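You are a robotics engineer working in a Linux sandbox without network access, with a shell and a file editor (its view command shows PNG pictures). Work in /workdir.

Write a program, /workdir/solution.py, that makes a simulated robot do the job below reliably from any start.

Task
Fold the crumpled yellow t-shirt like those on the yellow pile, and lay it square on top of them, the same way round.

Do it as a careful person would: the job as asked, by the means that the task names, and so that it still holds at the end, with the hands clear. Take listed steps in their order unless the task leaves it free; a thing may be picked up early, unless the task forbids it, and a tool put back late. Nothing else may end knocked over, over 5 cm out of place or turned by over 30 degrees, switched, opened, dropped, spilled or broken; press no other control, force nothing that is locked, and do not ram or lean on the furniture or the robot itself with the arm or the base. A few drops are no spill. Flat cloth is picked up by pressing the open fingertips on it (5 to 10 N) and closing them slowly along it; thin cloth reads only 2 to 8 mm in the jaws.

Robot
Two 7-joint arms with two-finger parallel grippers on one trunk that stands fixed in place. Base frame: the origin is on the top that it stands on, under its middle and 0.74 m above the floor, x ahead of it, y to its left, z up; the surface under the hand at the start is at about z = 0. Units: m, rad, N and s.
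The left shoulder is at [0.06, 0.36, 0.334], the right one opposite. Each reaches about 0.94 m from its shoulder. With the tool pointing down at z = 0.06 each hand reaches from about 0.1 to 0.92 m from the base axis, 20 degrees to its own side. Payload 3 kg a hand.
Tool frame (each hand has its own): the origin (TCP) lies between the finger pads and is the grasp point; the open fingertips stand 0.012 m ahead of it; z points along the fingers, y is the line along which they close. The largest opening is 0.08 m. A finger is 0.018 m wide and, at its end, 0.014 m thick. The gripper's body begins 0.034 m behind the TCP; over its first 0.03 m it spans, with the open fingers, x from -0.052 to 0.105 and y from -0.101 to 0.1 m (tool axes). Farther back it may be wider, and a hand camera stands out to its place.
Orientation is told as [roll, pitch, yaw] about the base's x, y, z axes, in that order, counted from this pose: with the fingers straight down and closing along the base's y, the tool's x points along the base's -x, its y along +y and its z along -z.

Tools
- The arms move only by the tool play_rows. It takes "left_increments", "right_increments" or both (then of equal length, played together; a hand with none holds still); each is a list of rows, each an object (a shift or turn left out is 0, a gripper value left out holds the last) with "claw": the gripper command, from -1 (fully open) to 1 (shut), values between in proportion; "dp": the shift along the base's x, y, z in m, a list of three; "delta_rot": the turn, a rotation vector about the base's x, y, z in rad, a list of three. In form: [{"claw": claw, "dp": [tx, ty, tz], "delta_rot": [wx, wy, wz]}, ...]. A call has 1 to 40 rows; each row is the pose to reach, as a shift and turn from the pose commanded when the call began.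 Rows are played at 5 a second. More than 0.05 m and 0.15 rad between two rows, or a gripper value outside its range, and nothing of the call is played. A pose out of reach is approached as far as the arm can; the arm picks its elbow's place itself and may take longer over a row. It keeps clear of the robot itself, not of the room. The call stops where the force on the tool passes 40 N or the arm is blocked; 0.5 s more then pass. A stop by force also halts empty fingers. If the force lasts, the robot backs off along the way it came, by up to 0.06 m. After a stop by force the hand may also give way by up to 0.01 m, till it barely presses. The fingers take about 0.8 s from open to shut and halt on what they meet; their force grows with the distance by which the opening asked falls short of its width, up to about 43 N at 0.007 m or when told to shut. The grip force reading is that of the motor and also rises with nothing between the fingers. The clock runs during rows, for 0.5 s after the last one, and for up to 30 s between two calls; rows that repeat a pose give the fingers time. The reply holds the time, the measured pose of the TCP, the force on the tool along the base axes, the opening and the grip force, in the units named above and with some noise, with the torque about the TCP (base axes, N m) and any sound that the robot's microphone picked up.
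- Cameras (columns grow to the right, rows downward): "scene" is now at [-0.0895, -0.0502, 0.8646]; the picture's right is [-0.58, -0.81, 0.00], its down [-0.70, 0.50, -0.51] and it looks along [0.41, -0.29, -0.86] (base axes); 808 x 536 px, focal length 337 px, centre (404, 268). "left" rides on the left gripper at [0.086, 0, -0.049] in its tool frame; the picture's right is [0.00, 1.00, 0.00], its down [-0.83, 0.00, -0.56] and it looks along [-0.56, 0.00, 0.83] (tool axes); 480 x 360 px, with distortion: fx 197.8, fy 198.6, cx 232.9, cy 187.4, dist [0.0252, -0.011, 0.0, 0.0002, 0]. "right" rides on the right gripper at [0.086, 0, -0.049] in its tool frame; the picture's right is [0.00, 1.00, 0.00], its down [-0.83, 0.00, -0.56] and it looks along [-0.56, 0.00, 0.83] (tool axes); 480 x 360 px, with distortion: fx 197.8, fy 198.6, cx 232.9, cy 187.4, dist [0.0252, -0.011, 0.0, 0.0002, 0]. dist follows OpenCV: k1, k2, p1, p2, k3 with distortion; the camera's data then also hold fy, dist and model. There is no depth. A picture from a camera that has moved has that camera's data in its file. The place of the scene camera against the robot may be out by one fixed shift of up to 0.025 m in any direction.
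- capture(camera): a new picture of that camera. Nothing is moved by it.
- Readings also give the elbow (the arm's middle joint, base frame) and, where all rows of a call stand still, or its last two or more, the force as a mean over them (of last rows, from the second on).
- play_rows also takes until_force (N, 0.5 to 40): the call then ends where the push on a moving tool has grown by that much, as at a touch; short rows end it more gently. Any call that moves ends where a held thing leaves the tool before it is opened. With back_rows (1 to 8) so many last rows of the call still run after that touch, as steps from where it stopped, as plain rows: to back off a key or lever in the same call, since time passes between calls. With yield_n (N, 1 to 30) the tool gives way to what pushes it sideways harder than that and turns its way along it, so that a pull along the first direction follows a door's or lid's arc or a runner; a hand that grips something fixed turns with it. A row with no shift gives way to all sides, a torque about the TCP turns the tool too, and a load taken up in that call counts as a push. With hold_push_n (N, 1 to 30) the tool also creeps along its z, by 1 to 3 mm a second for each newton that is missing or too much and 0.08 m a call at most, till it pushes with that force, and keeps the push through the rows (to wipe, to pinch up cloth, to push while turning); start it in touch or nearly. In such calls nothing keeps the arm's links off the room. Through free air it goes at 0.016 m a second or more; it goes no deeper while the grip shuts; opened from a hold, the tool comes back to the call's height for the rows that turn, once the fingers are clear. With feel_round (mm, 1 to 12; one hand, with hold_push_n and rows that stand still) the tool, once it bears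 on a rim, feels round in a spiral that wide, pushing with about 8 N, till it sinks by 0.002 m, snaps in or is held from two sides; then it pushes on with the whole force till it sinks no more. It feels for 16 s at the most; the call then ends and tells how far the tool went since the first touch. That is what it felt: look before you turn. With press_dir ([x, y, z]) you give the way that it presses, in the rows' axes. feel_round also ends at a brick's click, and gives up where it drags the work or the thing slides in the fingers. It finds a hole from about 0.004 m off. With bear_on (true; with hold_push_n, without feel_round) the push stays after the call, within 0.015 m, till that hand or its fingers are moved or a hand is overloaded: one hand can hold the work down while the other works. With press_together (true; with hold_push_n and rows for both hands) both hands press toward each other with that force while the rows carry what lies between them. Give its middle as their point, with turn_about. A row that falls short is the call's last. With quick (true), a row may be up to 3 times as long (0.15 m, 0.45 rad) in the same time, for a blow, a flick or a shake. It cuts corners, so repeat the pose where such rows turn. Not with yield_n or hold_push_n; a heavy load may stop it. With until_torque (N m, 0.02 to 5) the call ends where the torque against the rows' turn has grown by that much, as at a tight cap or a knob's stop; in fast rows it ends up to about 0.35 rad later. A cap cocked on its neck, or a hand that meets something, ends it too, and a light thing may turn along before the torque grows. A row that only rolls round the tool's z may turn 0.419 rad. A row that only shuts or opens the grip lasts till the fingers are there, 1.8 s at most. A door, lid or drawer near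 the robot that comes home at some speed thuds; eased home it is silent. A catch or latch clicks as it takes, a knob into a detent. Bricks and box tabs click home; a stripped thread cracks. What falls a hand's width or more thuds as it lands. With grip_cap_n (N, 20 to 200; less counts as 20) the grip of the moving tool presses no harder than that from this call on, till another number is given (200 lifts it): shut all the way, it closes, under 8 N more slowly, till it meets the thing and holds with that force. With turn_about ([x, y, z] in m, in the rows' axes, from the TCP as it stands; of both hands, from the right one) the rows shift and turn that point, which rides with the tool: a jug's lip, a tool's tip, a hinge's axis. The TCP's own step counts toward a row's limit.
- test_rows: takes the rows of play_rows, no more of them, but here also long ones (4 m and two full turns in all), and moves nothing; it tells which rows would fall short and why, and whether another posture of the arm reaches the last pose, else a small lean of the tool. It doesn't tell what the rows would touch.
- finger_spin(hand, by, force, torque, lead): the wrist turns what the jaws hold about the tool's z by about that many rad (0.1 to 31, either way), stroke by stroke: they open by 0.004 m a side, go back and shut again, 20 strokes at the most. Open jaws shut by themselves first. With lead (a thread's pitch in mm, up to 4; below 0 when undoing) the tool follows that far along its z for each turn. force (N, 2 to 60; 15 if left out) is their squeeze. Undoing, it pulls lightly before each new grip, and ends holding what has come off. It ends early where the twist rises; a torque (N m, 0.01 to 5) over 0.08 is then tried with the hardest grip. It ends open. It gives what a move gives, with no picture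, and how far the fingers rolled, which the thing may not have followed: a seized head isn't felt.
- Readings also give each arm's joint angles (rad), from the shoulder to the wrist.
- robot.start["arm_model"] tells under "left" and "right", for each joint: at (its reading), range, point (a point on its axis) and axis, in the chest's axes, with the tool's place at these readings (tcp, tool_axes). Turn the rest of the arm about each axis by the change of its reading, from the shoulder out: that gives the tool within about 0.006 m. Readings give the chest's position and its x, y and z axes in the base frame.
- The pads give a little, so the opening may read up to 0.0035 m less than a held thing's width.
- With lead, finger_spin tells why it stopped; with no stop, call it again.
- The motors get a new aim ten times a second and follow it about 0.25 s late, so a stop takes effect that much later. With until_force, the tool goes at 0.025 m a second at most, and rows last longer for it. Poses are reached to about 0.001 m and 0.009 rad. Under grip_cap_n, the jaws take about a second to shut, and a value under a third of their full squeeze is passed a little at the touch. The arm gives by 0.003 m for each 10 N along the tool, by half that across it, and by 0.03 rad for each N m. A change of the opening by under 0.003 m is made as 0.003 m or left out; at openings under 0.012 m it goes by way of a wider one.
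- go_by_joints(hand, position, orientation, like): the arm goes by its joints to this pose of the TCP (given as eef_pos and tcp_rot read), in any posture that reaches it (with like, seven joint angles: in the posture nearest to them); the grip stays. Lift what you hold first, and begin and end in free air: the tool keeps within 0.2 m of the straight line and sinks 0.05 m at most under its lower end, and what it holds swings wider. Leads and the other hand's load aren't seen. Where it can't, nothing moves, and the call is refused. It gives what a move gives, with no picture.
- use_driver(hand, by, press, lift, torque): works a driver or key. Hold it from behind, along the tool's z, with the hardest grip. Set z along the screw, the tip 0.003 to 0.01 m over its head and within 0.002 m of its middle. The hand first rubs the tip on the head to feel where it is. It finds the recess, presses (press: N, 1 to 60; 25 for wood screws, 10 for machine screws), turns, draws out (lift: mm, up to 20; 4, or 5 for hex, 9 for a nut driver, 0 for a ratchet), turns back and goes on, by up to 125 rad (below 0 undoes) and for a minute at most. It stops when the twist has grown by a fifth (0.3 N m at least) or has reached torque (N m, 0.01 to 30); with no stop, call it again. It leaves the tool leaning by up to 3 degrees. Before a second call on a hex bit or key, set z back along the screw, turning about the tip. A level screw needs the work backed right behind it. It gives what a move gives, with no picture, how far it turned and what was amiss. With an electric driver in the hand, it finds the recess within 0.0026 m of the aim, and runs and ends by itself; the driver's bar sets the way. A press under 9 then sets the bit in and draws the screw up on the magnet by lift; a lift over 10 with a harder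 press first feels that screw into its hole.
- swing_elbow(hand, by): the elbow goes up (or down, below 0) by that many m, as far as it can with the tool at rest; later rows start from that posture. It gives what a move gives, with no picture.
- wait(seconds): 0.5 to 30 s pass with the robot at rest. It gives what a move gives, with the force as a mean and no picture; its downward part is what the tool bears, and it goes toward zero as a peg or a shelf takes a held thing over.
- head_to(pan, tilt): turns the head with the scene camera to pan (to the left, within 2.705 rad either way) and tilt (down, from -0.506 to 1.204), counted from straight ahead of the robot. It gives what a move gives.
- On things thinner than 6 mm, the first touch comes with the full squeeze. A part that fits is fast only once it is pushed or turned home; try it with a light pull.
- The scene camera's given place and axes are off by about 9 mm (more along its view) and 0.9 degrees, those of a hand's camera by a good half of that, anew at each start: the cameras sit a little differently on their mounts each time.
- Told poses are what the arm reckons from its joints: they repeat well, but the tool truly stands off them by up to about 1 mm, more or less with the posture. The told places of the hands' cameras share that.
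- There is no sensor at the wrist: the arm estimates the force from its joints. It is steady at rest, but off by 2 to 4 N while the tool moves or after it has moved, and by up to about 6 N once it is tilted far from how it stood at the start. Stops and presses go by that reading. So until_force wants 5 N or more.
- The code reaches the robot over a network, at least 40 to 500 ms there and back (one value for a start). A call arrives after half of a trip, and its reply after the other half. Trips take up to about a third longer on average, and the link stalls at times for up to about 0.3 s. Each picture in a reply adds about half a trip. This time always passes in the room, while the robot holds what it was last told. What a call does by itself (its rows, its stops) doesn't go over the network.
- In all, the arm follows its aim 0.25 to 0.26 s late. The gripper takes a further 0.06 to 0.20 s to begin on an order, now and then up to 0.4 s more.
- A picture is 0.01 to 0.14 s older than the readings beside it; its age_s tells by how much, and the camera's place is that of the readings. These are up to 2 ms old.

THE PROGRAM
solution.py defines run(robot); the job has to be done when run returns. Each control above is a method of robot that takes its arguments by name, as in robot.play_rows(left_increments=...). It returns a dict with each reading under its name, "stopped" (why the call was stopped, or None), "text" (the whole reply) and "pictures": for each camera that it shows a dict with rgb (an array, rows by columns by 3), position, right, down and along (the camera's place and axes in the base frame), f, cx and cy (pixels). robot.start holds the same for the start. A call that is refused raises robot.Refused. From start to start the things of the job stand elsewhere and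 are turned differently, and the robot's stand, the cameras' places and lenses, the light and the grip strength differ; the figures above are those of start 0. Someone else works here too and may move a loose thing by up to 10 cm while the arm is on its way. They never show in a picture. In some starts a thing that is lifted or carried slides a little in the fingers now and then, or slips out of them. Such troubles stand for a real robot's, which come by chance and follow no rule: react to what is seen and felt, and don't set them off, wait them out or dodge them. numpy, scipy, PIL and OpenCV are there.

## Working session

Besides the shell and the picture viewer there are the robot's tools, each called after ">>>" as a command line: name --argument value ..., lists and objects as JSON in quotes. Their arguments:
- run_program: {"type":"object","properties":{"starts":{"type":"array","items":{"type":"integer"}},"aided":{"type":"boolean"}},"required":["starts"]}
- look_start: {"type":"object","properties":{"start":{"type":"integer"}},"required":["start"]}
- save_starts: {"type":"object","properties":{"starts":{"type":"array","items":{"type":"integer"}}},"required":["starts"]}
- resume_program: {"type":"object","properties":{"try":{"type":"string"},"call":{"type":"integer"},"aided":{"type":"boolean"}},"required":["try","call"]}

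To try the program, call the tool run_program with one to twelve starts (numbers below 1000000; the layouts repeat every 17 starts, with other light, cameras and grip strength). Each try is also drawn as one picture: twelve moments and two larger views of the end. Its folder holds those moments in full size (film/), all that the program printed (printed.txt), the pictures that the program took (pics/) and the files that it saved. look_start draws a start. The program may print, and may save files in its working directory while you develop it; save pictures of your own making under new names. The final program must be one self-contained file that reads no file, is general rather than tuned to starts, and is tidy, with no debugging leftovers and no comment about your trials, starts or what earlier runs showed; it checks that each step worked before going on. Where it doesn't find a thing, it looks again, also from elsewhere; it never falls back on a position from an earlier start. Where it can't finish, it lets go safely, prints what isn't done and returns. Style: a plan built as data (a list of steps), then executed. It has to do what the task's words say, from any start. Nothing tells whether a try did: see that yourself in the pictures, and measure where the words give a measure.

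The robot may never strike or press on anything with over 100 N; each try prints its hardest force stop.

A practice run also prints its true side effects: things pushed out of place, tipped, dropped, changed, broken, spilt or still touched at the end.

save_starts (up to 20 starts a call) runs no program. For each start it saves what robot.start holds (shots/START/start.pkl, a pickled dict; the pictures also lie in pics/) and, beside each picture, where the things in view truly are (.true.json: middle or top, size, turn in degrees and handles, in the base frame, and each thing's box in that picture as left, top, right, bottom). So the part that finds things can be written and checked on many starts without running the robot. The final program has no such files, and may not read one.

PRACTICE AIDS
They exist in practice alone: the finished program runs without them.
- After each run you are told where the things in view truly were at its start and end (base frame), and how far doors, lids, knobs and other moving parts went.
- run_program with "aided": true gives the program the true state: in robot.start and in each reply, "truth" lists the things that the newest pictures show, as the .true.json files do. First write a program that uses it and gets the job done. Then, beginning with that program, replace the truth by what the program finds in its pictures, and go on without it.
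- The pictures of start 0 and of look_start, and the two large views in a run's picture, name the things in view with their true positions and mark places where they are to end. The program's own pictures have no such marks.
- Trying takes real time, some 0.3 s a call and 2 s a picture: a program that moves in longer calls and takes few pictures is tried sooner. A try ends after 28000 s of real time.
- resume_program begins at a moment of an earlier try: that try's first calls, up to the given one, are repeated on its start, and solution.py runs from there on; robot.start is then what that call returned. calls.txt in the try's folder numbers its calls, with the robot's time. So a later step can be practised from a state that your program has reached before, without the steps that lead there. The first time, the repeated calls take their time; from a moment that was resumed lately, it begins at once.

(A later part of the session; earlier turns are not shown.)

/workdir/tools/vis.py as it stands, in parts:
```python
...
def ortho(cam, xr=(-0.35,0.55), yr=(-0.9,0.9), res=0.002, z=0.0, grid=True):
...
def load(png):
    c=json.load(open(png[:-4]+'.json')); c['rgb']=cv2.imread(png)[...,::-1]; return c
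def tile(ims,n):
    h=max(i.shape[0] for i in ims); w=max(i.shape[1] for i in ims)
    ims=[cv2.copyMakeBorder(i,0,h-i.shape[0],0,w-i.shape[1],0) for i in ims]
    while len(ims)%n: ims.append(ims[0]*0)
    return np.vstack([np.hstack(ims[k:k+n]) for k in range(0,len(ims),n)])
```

View /workdir/pics/o.png

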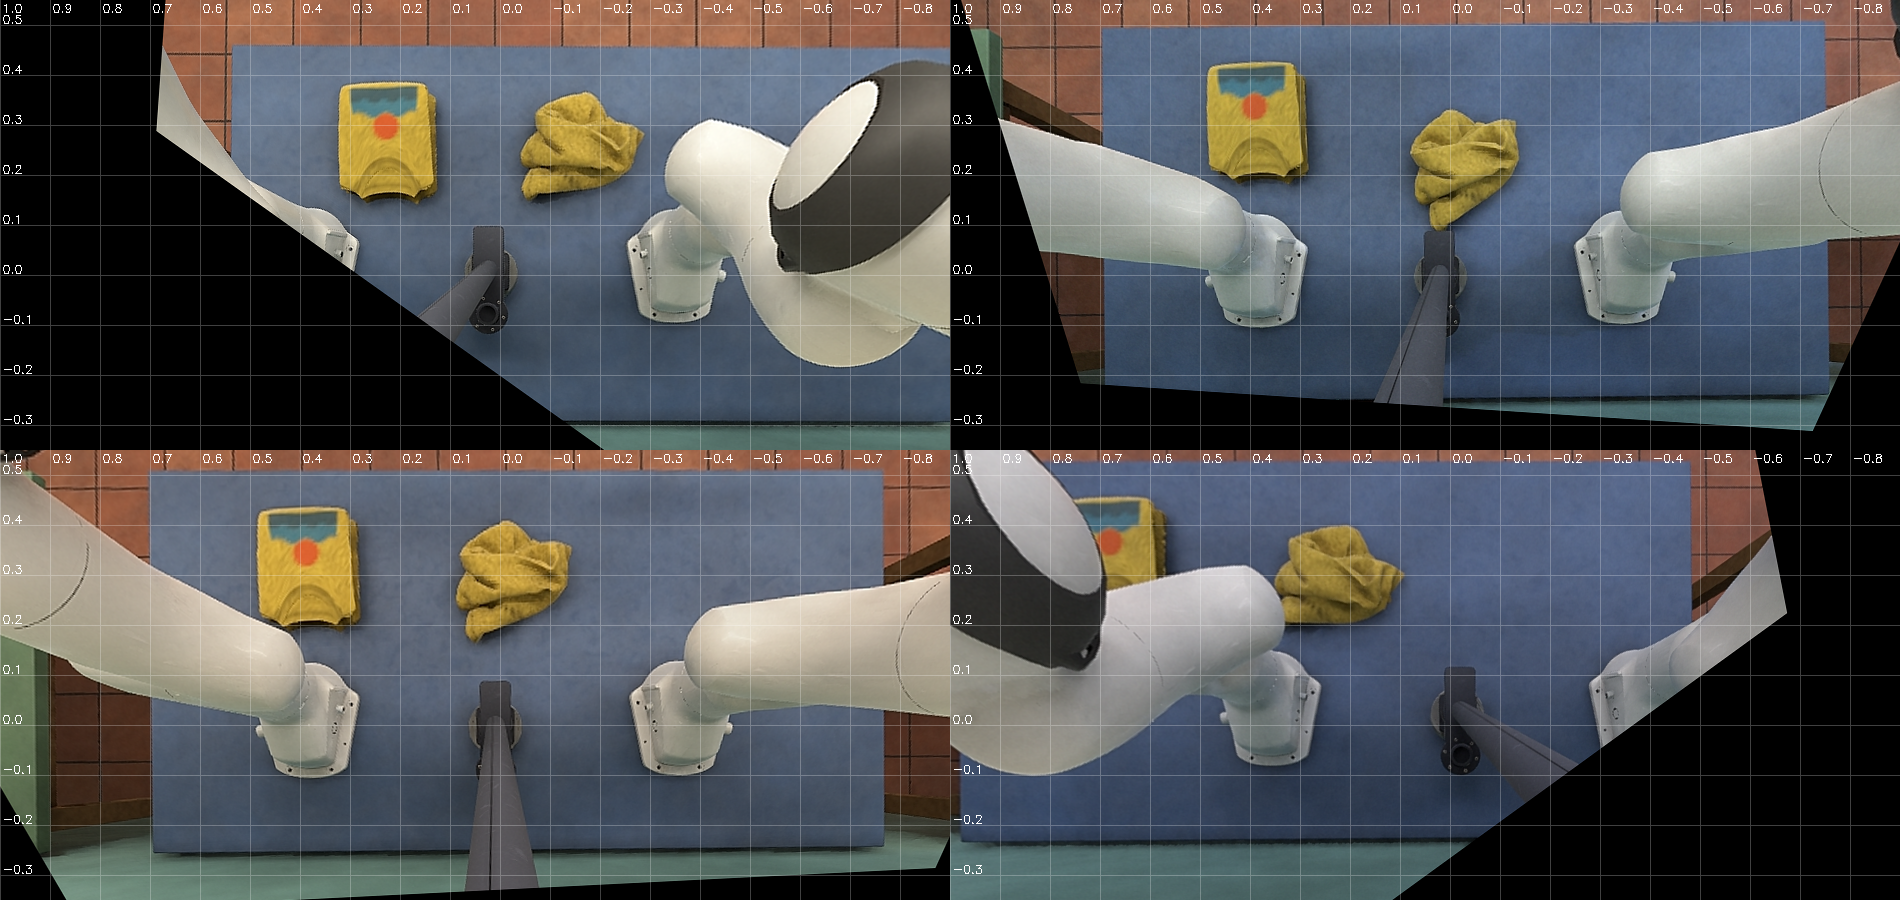

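View /workdir/pics/o2.png

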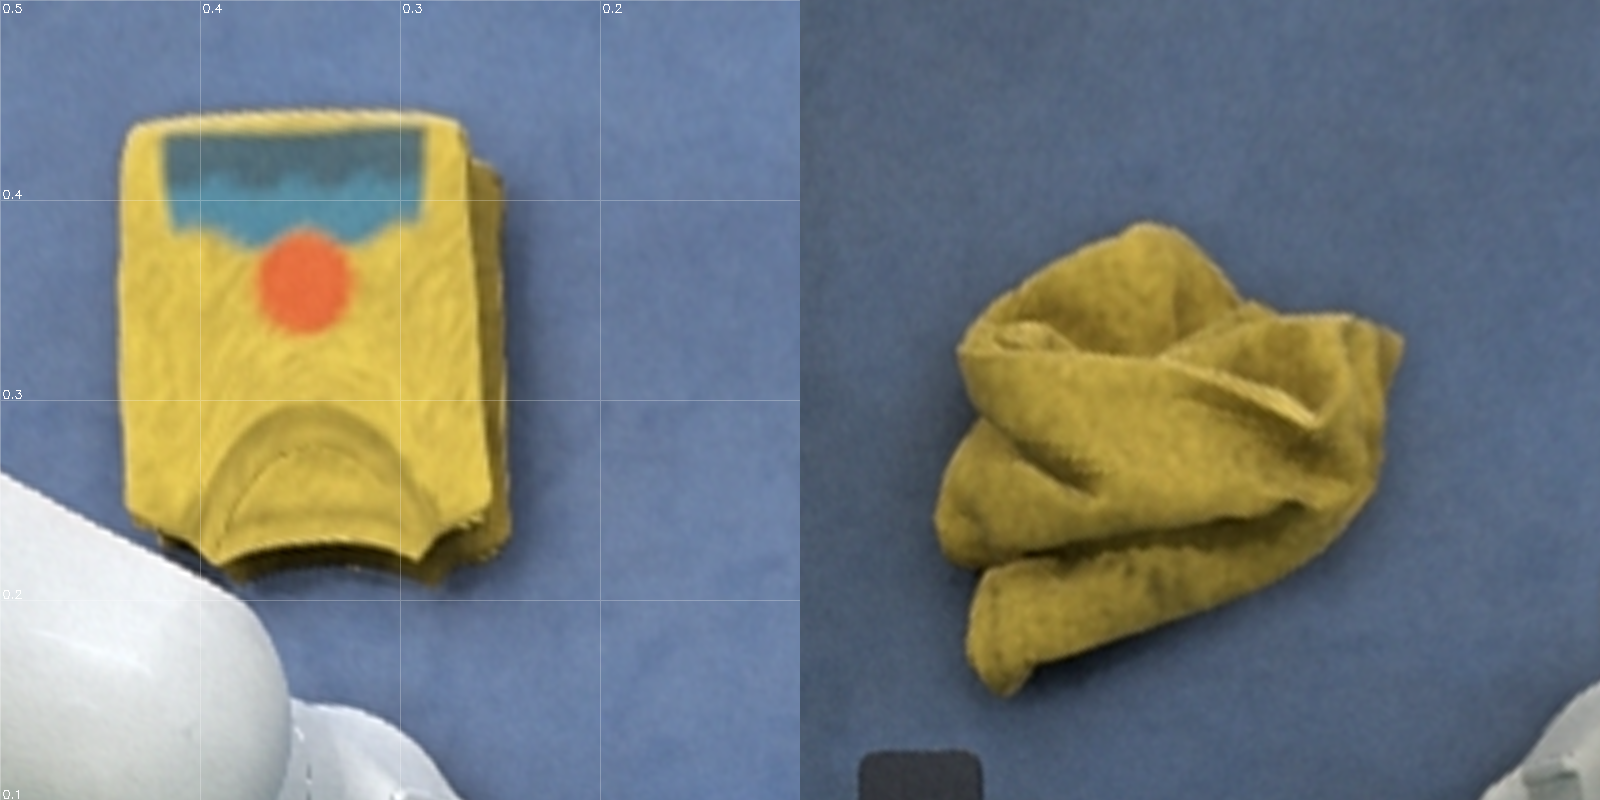

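```bash
cd /workdir; cat > solution.py <<'E'
import time, json, os
import numpy as np, cv2
from scipy.spatial.transform import Rotation as Rot
R0=np.diag([-1.,1,-1])
def ori(yaw=0,pitch=0,roll=0): return Rot.from_euler('xyz',[roll,pitch,yaw])
class Bot:
    def __init__(s,robot):
        s.r=robot; s.last=robot.start; s.t0=time.time(); s.n=0
    def note(s,name,res):
        s.last=res; s.n+=1
        print(s.n,name,'real %.1f'%(time.time()-s.t0),'clock',res['clock'],'stop',res['stopped'],list(res.get('pictures',{})))
        for h in('left','right'): print('    ',h,res[h+'_eef_pos'],res[h+'_tcp_rot'],res[h+'_ft_force'],res[h+'_width'],res[h+'_gripper_force'])
        for t in res.get('truth',[]) if isinstance(res.get('truth'),list) else [res.get('truth')]: print('    T',t)
        return res
    def pos(s,h): return np.array(s.last[h+'_eef_pos'])
    def rot(s,h): return Rot.from_euler('xyz',s.last[h+'_tcp_rot'])
    def move(s,step=0.045,hold=0,**kw):
        goals={h:kw.pop(h) for h in('left','right') if h in kw}
        n=1
        for h,(p,r,c) in goals.items():
            n=max(n,int(np.ceil(np.linalg.norm(np.array(p)-s.pos(h))/step)),int(np.ceil((r*s.rot(h).inv()).magnitude()/0.14)))
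        a={}
        for h,(p,r,c) in goals.items():
            rows=[dict(dp=list((np.array(p)-s.pos(h))*min(k,n)/n),delta_rot=list((r*s.rot(h).inv()).as_rotvec()*min(k,n)/n)) for k in range(1,n+1+hold)]
            if c is not None:
                for x in rows: x['claw']=c
            a[h+'_increments']=rows
        return s.note('move',s.r.play_rows(**a,**kw))
    def cap(s,c): return s.note('cap '+c,s.r.capture(camera=c))
def run(robot):
    print(os.getcwd(), os.listdir('.'))
    b=Bot(robot)
    print(robot.start['truth'])
    b.note('head',robot.head_to(pan=0,tilt=1.1))
    print(b.last['text'])
    b.move(left=([0.42,0.36,0.3],ori(0,0.5),-1),right=([0.30,-0.05,0.25],ori(0,0.5),-1))
    print(b.last['text'])
    b.cap('scene'); b.cap('left'); b.cap('right')
    print(b.last['text'])
    b.move(right=([0.267,-0.13,0.08],ori(0),-1))
    b.move(right=([0.267,-0.13,0.0],ori(0),-1),until_force=6)
    print(b.last['text'])
    res=b.note('pinch',robot.play_rows(right_increments=[dict(claw=c) for c in np.linspace(-1,1,10)]+[dict(claw=1)]*2,hold_push_n=7))
    print(b.last['text'])
    b.move(right=([0.35,-0.1,0.35],ori(0),1))
    b.cap('scene')
    b.move(right=([0.45,-0.05,0.65],ori(0),1),left=([0.45,0.42,0.3],ori(0,0,-1.0),-1))
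    b.cap('scene'); b.cap('left'); b.cap('right')
E
```

```text
(no output)
```

>>> run_program --starts '[4]' --aided true

```text
start 4: the program crashed; ended at 4 s after 3 calls; force stops 0; side effects: none; picture: runs/003_start4/film.png
truly, at the start (base frame, m): yellow t-shirt middle [0.218, -0.042, 0.026], its own corners (two of the hem, then the upper outer ends) [[0.199, -0.044, 0.001], [0.254, -0.082, 0.001], [0.289, -0.105, 0.005], [0.127, -0.004, 0.001]], the middle of its top edge [0.267, -0.146, 0.001], 24% lying open; folded yellow t-shirt middle [0.305, 0.355, 0.031], turned 91.0 degrees
truly, at the end (base frame, m): yellow t-shirt middle [0.218, -0.042, 0.026], its own corners (two of the hem, then the upper outer ends) [[0.199, -0.044, 0.001], [0.254, -0.082, 0.001], [0.289, -0.105, 0.005], [0.127, -0.004, 0.001]], the middle of its top edge [0.267, -0.146, 0.001], 24% lying open; folded yellow t-shirt middle [0.305, 0.355, 0.031], turned 91.0 degrees; folded yellow t-shirt middle [0.295, 0.351, 0.01], turned 89.0 degrees
8 clock 4.0 stop None []
     left [0.4194, 0.3603, 0.2997] [-0.002, 0.501, 0.0] [0.8, -3.2, -0.4] 0.0799 0.0
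     right [0.2993, -0.0495, 0.2496] [0.0, 0.501, 0.002] [2.7, -1.5, -1.4] 0.0799 0.0
    T {'name': 'yellow t-shirt', 'centre': [0.218, -0.042, 0.026], 'corners': [[0.334, -0.028, 0.005], [0.241, 0.055, 0.031], [0.089, -0.001, 0.007], [0.233, -0.156, 0.008]], 'top_z': 0.073, 'own_corners': [[0.199, -0.044, 0.001], [0.254, -0.082, 0.001], [0.289, -0.105, 0.005], [0.127, -0.004, 0.001]], 'lies_open': 0.24, 'neck': [0.267, -0.146, 0.001]}
    T {'name': 'folded yellow t-shirt', 'centre': [0.305, 0.355, 0.031], 'size': [0.189, 0.229, 0.021], 'yaw': 91.0, 'tilt': 0, 'foot_top_z': [0.021, 0.042]}
    T {'name': 'folded yellow t-shirt', 'centre': [0.295, 0.351, 0.01], 'size': [0.189, 0.229, 0.021], 'yaw': 89.0, 'tilt': 0, 'foot_top_z': [-0.002, 0.022]}
clock: 4.0
left_eef_pos: [0.4194, 0.3603, 0.2997]
left_tcp_rot: [-0.002, 0.501, 0.0]
left_ft_force: [0.8, -3.2, -0.4]
left_moment: [0.4, 0.03, -0.26]
left_width: 0.0799
left_gripper_force: 0.0
left_joint angles: [0.141, -0.216, -0.136, 2.353, -0.021, 1.504, 0.023]
left_elbow: [0.0729, 0.369, 0.66]
right_eef_pos: [0.2993, -0.0495, 0.2496]
right_tcp_rot: [0.0, 0.501, 0.002]
right_ft_force: [2.7, -1.5, -1.4]
right_moment: [-0.18, 0.15, 0.07]
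right_width: 0.0799
right_gripper_force: 0.0
right_joint angles: [0.319, -0.155, 0.436, 2.431, 0.415, 1.269, 0.527]
right_elbow: [0.0721, -0.319, 0.6582]
left joints allow a turn about the tool's z of: [3.665, -2.094]
right joints allow a turn about the tool's z of: [1.571, -4.189]
chest position: [0.0, 0.0, 0.3339]
chest axes: [[1.0, 0.0, 0.0], [0.0, 1.0, 0.0], [0.0, 0.0, 1.0]]
head pan, tilt: [-0.002, 1.101]
Traceback (most recent call last):
  File "solution.py", line 38, in run
    b.cap('scene'); b.cap('left'); b.cap('right')
    ~~~~~^^^^^^^^^
  File "solution.py", line 29, in cap
    def cap(s,c): return s.note('cap '+c,s.r.capture(camera=c))
                         ~~~~~~^^^^^^^^^^^^^^^^^^^^^^^^^^^^^^^^
  File "solution.py", line 11, in note
    print(s.n,name,'real %.1f'%(time.time()-s.t0),'clock',res['clock'],'stop',res['stopped'],list(res.get('pictures',{})))
                                                          ~~~^^^^^^^^^
KeyError: 'clock'
```

```bash
cd /workdir; head -30 runs/003_start4/printed.txt | cut -c1-250; ls -R runs/003_start4; cat runs/003_start4/calls.txt | cut -c1-300
python3 - <<'E'
s=open('solution.py').read()
s=s.replace("""        s.last=res; s.n+=1
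""","""        s.n+=1
        if 'clock' not in res:
            print(s.n,name,'real %.1f'%(time.time()-s.t0),[k for k in res],res['text']); return res
        s.last=res
""")
open('solution.py','w').write(s)
E
```

```text
/workdir/runs/003_start4 ['.link', 'solution.py', 'printed.txt', 'pics']
[{'name': 'yellow t-shirt', 'centre': [0.218, -0.042, 0.026], 'corners': [[0.334, -0.028, 0.005], [0.241, 0.055, 0.031], [0.089, -0.001, 0.007], [0.233, -0.156, 0.008]], 'top_z': 0.073, 'own_corners': [[0.199, -0.044, 0.001], [0.254, -0.082, 0.001], 
1 head real 0.7 clock 1.2 stop None []
     left [0.5126, 0.1477, 0.357] [0.0, 0.0, 0.0] [-0.2, -0.3, 0.0] 0.0799 0.1
     right [0.5533, -0.3921, 0.3091] [0.0, 0.0, 0.0] [0.0, 0.1, 0.2] 0.0799 0.0
    T {'name': 'yellow t-shirt', 'centre': [0.218, -0.042, 0.026], 'corners': [[0.334, -0.028, 0.005], [0.241, 0.055, 0.031], [0.089, -0.001, 0.007], [0.233, -0.156, 0.008]], 'top_z': 0.073, 'own_corners': [[0.199, -0.044, 0.001], [0.254, -0.082, 0.0
    T {'name': 'folded yellow t-shirt', 'centre': [0.305, 0.355, 0.031], 'size': [0.189, 0.229, 0.021], 'yaw': 91.0, 'tilt': 0, 'foot_top_z': [0.021, 0.042]}
clock: 1.2
left_eef_pos: [0.5126, 0.1477, 0.357]
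left_tcp_rot: [0.0, 0.0, 0.0]
left_ft_force: [-0.2, -0.3, 0.0]
left_moment: [0.03, 0.0, 0.01]
left_width: 0.0799
left_gripper_force: 0.1
left_joint angles: [0.326, -0.161, 0.108, 2.189, 0.019, 1.114, 0.424]
left_elbow: [0.086, 0.3421, 0.659]
right_eef_pos: [0.5533, -0.3921, 0.3091]
right_tcp_rot: [0.0, 0.0, 0.0]
right_ft_force: [0.0, 0.1, 0.2]
right_moment: [-0.01, 0.0, 0.0]
right_width: 0.0799
right_gripper_force: 0.0
right_joint angles: [-0.082, -0.133, 0.016, 2.285, 0.003, 0.99, -0.068]
right_elbow: [0.0999, -0.3619, 0.6579]
chest position: [0.0, 0.0, 0.3339]
chest axes: [[1.0, 0.0, 0.0], [0.0, 1.0, 0.0], [0.0, 0.0, 1.0]]
head pan, tilt: [-0.002, 1.101]
2 move real 2.8 clock 4.0 stop None []
     left [0.4194, 0.3603, 0.2997] [-0.002, 0.501, 0.0] [0.8, -3.2, -0.4] 0.0799 0.0
     right [0.2993, -0.0495, 0.2496] [0.0, 0.501, 0.002] [2.7, -1.5, -1.4] 0.0799 0.0
runs/003_start4:
calls.txt
film
film.png
pics
printed.txt
solution.py

runs/003_start4/film:
00_0s.png
01_0s.png
02_0s.png
03_4s.png
04_4s.png
05_4s.png
06_4s.png
07_4s.png
08_4s.png
09_4s.png
10_4s.png
11_4s.png

runs/003_start4/pics:
000_left.json
000_left.png
000_right.json
000_right.png
000_scene.json
000_scene.png
003_scene.json
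003_scene.png
1 1.2 s head_to
2 4.0 s play_rows
3 4.2 s capture
```

>>> run_program --starts '[4]' --aided true

```text
start 4: the program ran to its end; ended at 32 s after 14 calls; force stops 0; side effects: child tee is still touched; picture: runs/004_start4/film.png
truly, at the start (base frame, m): yellow t-shirt middle [0.218, -0.042, 0.026], its own corners (two of the hem, then the upper outer ends) [[0.199, -0.044, 0.001], [0.254, -0.082, 0.001], [0.289, -0.105, 0.005], [0.127, -0.004, 0.001]], the middle of its top edge [0.267, -0.146, 0.001], 24% lying open; folded yellow t-shirt middle [0.305, 0.355, 0.031], turned 91.0 degrees
truly, at the end (base frame, m): yellow t-shirt middle [0.417, -0.046, 0.503], its own corners (two of the hem, then the upper outer ends) [[0.378, -0.015, 0.295], [0.363, -0.054, 0.321], [0.448, -0.096, 0.517], [0.413, -0.085, 0.456]], the middle of its top edge [0.45, -0.053, 0.628], 11% lying open; folded yellow t-shirt middle [0.305, 0.355, 0.031], turned 91.0 degrees; folded yellow t-shirt middle [0.295, 0.351, 0.01], turned 89.0 degrees
 force: [0.83, 0.86, 6.92]
right_moment: [0.06, 0.01, -0.02]
right_width: 0.0079
right_gripper_force: 5.0
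right_joint angles: [0.674, 0.284, -0.054, 2.868, -0.883, -0.021, 1.506]
right_elbow: [0.1939, -0.259, 0.6139]
right joints allow a turn about the tool's z of: [2.094, -5.411]
chest position: [0.0, 0.0, 0.3339]
chest axes: [[1.0, 0.0, 0.0001], [0.0, 1.0, 0.0], [-0.0001, 0.0, 1.0]]
head pan, tilt: [-0.002, 1.101]
9 move real 155.0 clock 28.2 stop None []
     left [0.4194, 0.3596, 0.2996] [0.002, 0.499, 0.0] [0.2, -3.0, -1.0] 0.0799 0.1
     right [0.3491, -0.1008, 0.3485] [0.004, 0.0, 0.0] [0.8, 0.5, -1.8] 0.0043 30.0
    T {'name': 'yellow t-shirt', 'centre': [0.321, -0.099, 0.201], 'corners': [[0.393, -0.056, 0.053], [0.244, -0.047, 0.11], [0.259, -0.126, 0.098], [0.381, -0.133, 0.319]], 'top_z': 0.372, 'own_corners': [[0.268, -0.079, 0.002], [0.283, -0.115, 0.018], [0.351, -0.148, 0.216], [0.319, -0.137, 0.154]], 'lies_open': 0.1, 'neck': [0.349, -0.105, 0.326]}
    T {'name': 'folded yellow t-shirt', 'centre': [0.305, 0.355, 0.031], 'size': [0.189, 0.229, 0.021], 'yaw': 91.0, 'tilt': 0, 'foot_top_z': [0.021, 0.042]}
    T {'name': 'folded yellow t-shirt', 'centre': [0.295, 0.351, 0.01], 'size': [0.189, 0.229, 0.021], 'yaw': 89.0, 'tilt': 0, 'foot_top_z': [-0.002, 0.022]}
10 cap scene real 157.3 ['stopped', 'text', 'taken', 'truth', 'pictures'] taken
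11 move real 173.6 clock 31.0 stop None []
     left [0.4505, 0.42, 0.3] [-1.004, -0.003, -0.003] [-1.2, -2.1, 1.9] 0.0799 0.0
     right [0.4506, -0.0495, 0.6507] [-0.003, 0.005, 0.0] [3.4, 1.0, 0.4] 0.0043 30.1
    T {'name': 'yellow t-shirt', 'centre': [0.418, -0.046, 0.503], 'corners': [[0.483, -0.082, 0.621], [0.474, 0.014, 0.328], [0.341, -0.001, 0.412], [0.353, -0.077, 0.401]], 'top_z': 0.674, 'own_corners': [[0.38, -0.012, 0.295], [0.365, -0.053, 0.321], [0.448, -0.096, 0.518], [0.415, -0.084, 0.456]], 'lies_open': 0.1, 'neck': [0.45, -0.054, 0.628]}
    T {'name': 'folded yellow t-shirt', 'centre': [0.305, 0.355, 0.031], 'size': [0.189, 0.229, 0.021], 'yaw': 91.0, 'tilt': 0, 'foot_top_z': [0.021, 0.042]}
    T {'name': 'folded yellow t-shirt', 'centre': [0.295, 0.351, 0.01], 'size': [0.189, 0.229, 0.021], 'yaw': 89.0, 'tilt': 0, 'foot_top_z': [-0.002, 0.022]}
12 cap scene real 176.0 ['stopped', 'text', 'taken', 'truth', 'pictures'] taken
13 cap left real 180.4 ['stopped', 'text', 'taken', 'truth', 'pictures'] taken
14 cap right real 183.2 ['stopped', 'text', 'taken', 'truth', 'pictures'] taken
```

```bash
cd /workdir; grep -E "^[0-9]+ |^     right" runs/004_start4/printed.txt | cut -c1-200; grep -n -A22 "^7 move" runs/004_start4/printed.txt | cut -c1-200; ls runs/004_start4/pics; cd tools; python3 - <<'E'
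from vis import *
import glob
fs=sorted(glob.glob('../runs/004_start4/pics/*.png'))[3:]
print(fs)
cv2.imwrite('../pics/o.png',tile([cv2.imread(f) for f in fs if 'scene' in f],2))
cv2.imwrite('../pics/o2.png',tile([cv2.resize(cv2.imread(f),None,fx=2,fy=2,interpolation=cv2.INTER_CUBIC) for f in fs if 'scene' not in f],2))
E
```

```text
1 head real 1.3 clock 1.2 stop None []
     right [0.5533, -0.3921, 0.3091] [0.0, 0.0, 0.0] [0.0, 0.1, 0.2] 0.0799 0.0
2 move real 3.7 clock 4.0 stop None []
     right [0.2993, -0.0495, 0.2496] [0.0, 0.501, 0.002] [2.7, -1.5, -1.4] 0.0799 0.0
3 cap scene real 4.7 ['stopped', 'text', 'taken', 'truth', 'pictures'] taken
4 cap left real 5.4 ['stopped', 'text', 'taken', 'truth', 'pictures'] taken
5 cap right real 6.1 ['stopped', 'text', 'taken', 'truth', 'pictures'] taken
6 move real 7.5 clock 7.0 stop None []
     right [0.2679, -0.1305, 0.08] [0.0, 0.0, 0.0] [1.8, -1.1, -0.3] 0.0799 0.0
7 move real 19.9 clock 10.4 stop stopped in row 2 (right hand): the force on the tool changed by as much as was asked; the commanded pose now lies on the row's line, as far along as the tool got []
     right [0.2667, -0.1296, 0.0238] [0.01, 0.002, 0.004] [1.2, 0.6, 2.6] 0.0799 0.0
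8 pinch real 135.5 clock 25.5 stop None []
     right [0.2675, -0.1296, 0.0227] [0.002, -0.002, -0.002] [0.5, 0.5, 7.3] 0.0079 5.0
9 move real 155.0 clock 28.2 stop None []
     right [0.3491, -0.1008, 0.3485] [0.004, 0.0, 0.0] [0.8, 0.5, -1.8] 0.0043 30.0
10 cap scene real 157.3 ['stopped', 'text', 'taken', 'truth', 'pictures'] taken
11 move real 173.6 clock 31.0 stop None []
     right [0.4506, -0.0495, 0.6507] [-0.003, 0.005, 0.0] [3.4, 1.0, 0.4] 0.0043 30.1
12 cap scene real 176.0 ['stopped', 'text', 'taken', 'truth', 'pictures'] taken
13 cap left real 180.4 ['stopped', 'text', 'taken', 'truth', 'pictures'] taken
14 cap right real 183.2 ['stopped', 'text', 'taken', 'truth', 'pictures'] taken
87:7 move real 19.9 clock 10.4 stop stopped in row 2 (right hand): the force on the tool changed by as much as was asked; the commanded pose now lies on the row's line, as far along as the tool got []
88-     left [0.4194, 0.3596, 0.2997] [0.002, 0.499, 0.0] [0.0, -2.4, -0.5] 0.0799 0.0
89-     right [0.2667, -0.1296, 0.0238] [0.01, 0.002, 0.004] [1.2, 0.6, 2.6] 0.0799 0.0
90-    T {'name': 'yellow t-shirt', 'centre': [0.219, -0.043, 0.022], 'corners': [[0.332, -0.029, 0.005], [0.242, 0.055, 0.032], [0.088, -0.003, 0.008], [0.253, -0.158, 0.002]], 'top_z': 0.071, 'own_c
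91-    T {'name': 'folded yellow t-shirt', 'centre': [0.305, 0.355, 0.031], 'size': [0.189, 0.229, 0.021], 'yaw': 91.0, 'tilt': 0, 'foot_top_z': [0.021, 0.042]}
92-    T {'name': 'folded yellow t-shirt', 'centre': [0.295, 0.351, 0.01], 'size': [0.189, 0.229, 0.021], 'yaw': 89.0, 'tilt': 0, 'foot_top_z': [-0.002, 0.022]}
93-clock: 10.4
94-left_eef_pos: [0.4194, 0.3596, 0.2997]
95-left_tcp_rot: [0.002, 0.499, 0.0]
96-left_ft_force: [0.0, -2.4, -0.5]
97-left_moment: [0.32, -0.02, -0.26]
98-left_width: 0.0799
99-left_gripper_force: 0.0
100-left_joint angles: [0.141, -0.216, -0.134, 2.353, -0.021, 1.503, 0.024]
101-left_elbow: [0.0729, 0.369, 0.66]
102-right_eef_pos: [0.2667, -0.1296, 0.0238]
103-right_tcp_rot: [0.01, 0.002, 0.004]
104-right_ft_force: [1.2, 0.6, 2.6]
105-right_moment: [-0.01, 0.16, -0.05]
106-right_width: 0.0799
107-right_gripper_force: 0.0
108-right_joint angles: [0.654, 0.281, -0.04, 2.873, -0.881, -0.028, 1.494]
109-right_elbow: [0.194, -0.2608, 0.6152]
000_left.json
000_left.png
000_right.json
000_right.png
000_scene.json
000_scene.png
003_scene.json
003_scene.png
004_left.json
004_left.png
005_right.json
005_right.png
012_scene.json
012_scene.png
014_scene.json
014_scene.png
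015_left.json
015_left.png
016_right.json
016_right.png
['../runs/004_start4/pics/003_scene.png', '../runs/004_start4/pics/004_left.png', '../runs/004_start4/pics/005_right.png', '../runs/004_start4/pics/012_scene.png', '../runs/004_start4/pics/014_scene.png', '../runs/004_start4/pics/015_left.png', '../runs/004_start4/pics/016_right.png']
```

View /workdir/runs/004_start4/film.png

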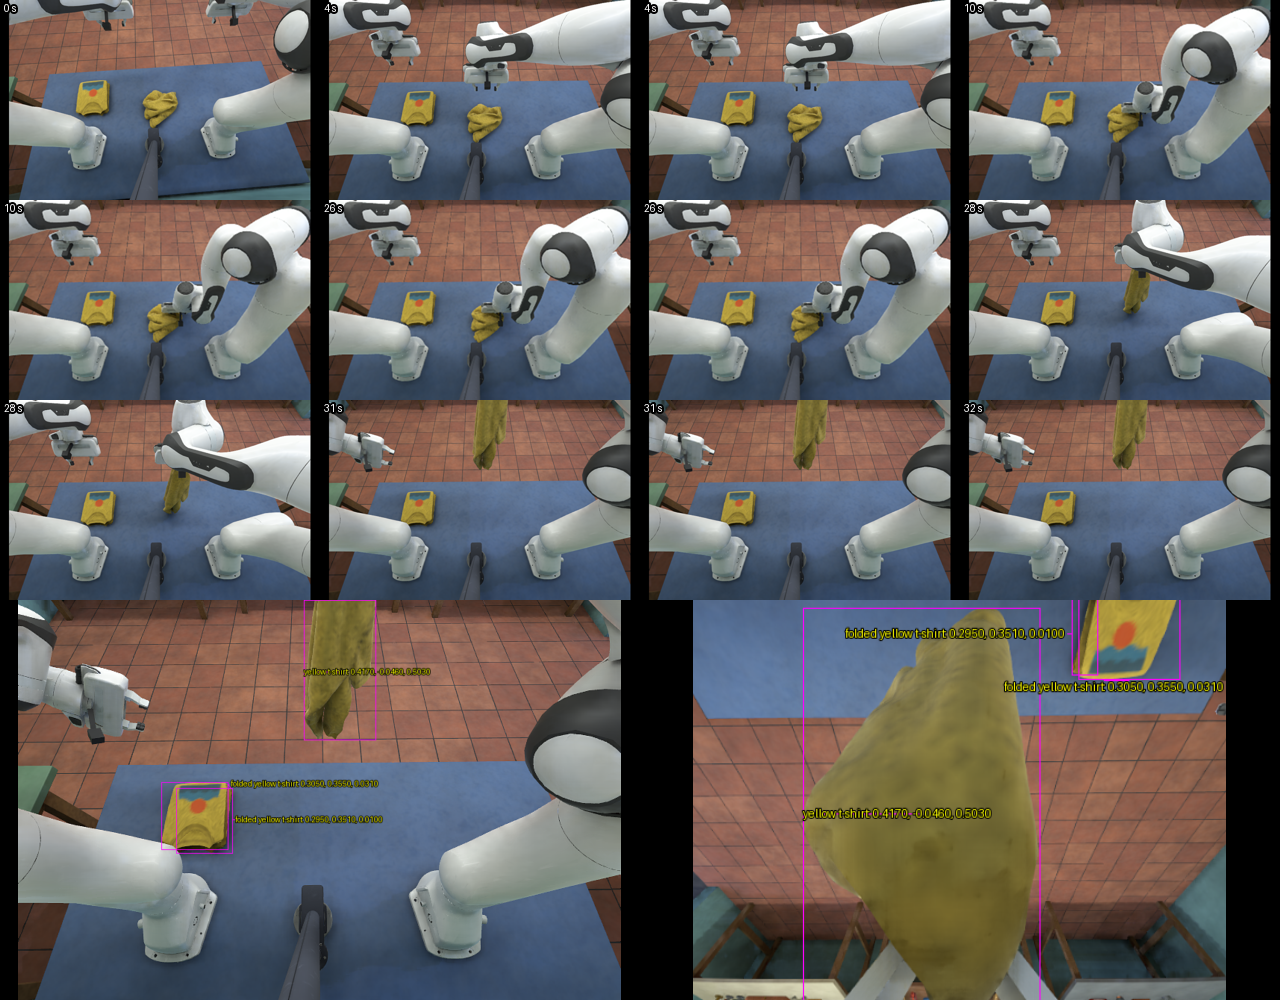

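View /workdir/pics/o.png

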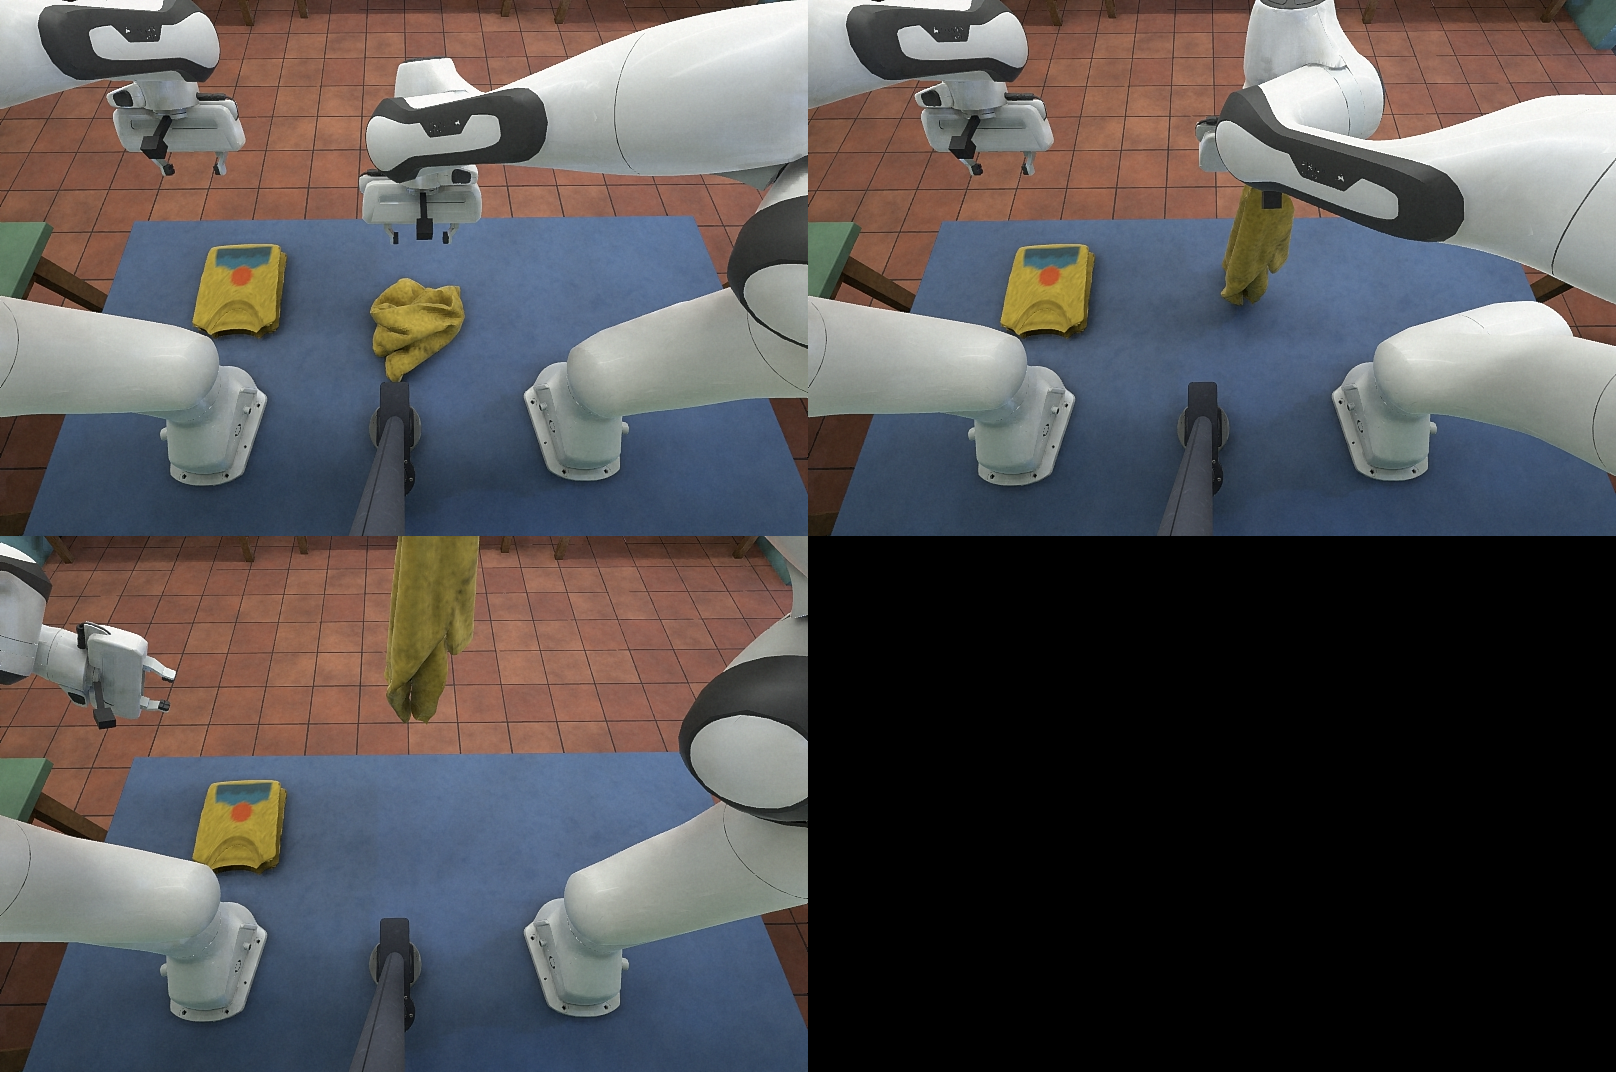

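View /workdir/pics/o2.png

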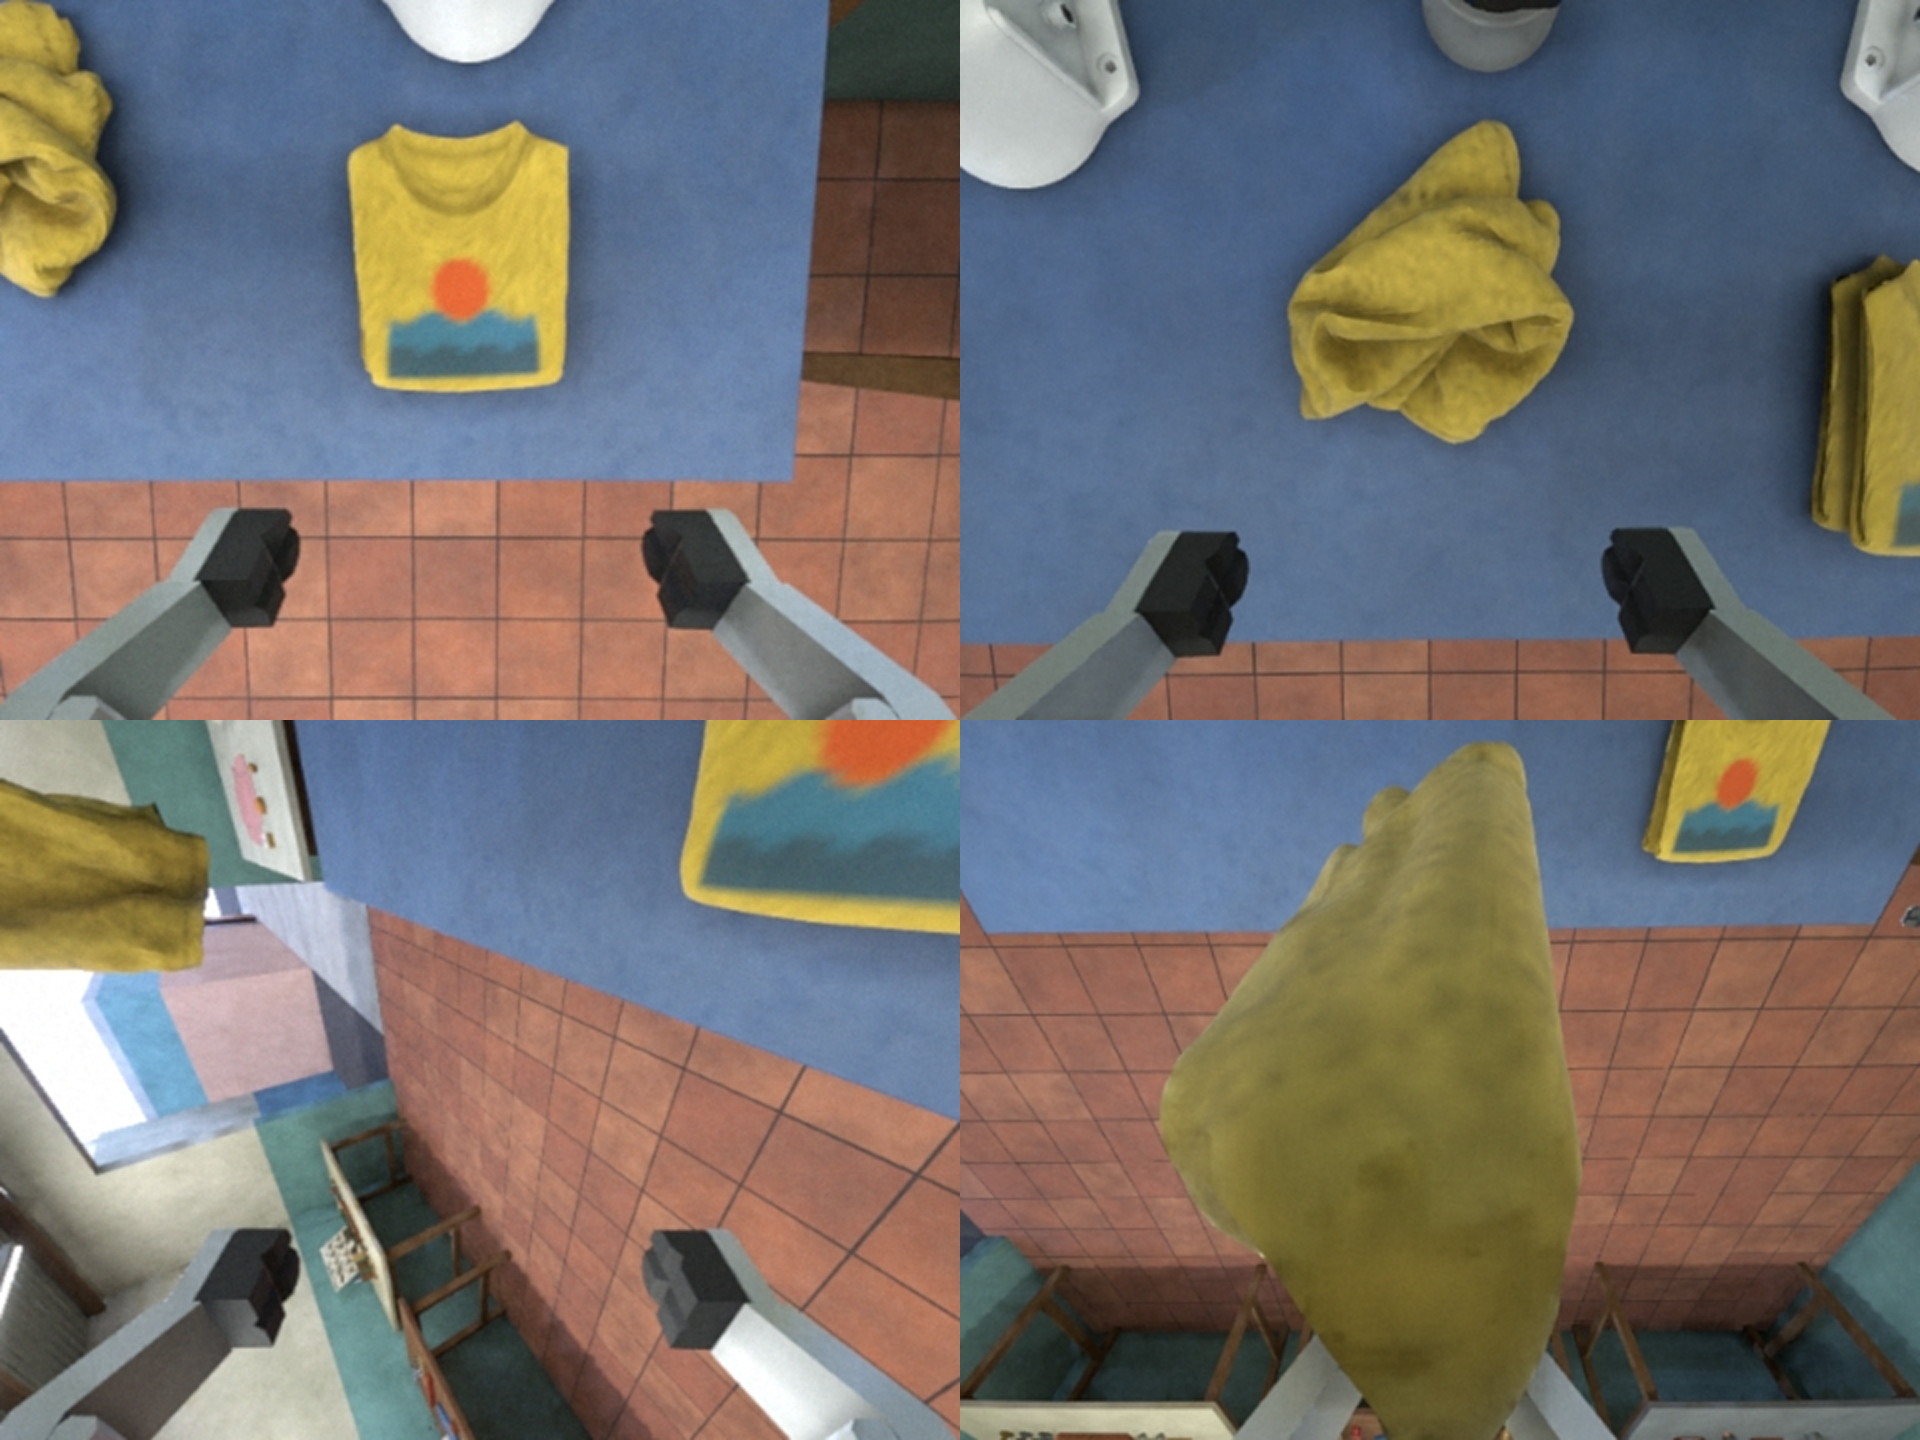

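```bash
cd /workdir/tools; python3 - <<'E'
from vis import *
d='../runs/004_start4/pics/'
ims=[];hp=[]
for f in ['003_scene','004_left','005_right']:
    c=load(d+f+'.png'); o=ortho(c,xr=(-.05,.55),yr=(-.45,.75),res=.0015,grid=False); ims.append(o)
    g=np.log(o.astype(np.float32).mean(2)+5); h=cv2.GaussianBlur(g,(0,0),2)-cv2.GaussianBlur(g,(0,0),12)
    ims.append(cv2.cvtColor(np.clip(128+h*4000,0,255).astype(np.uint8),cv2.COLOR_GRAY2BGR))
cv2.imwrite('../pics/o.png',tile(ims,2))
E
```

```text
(no output)
```

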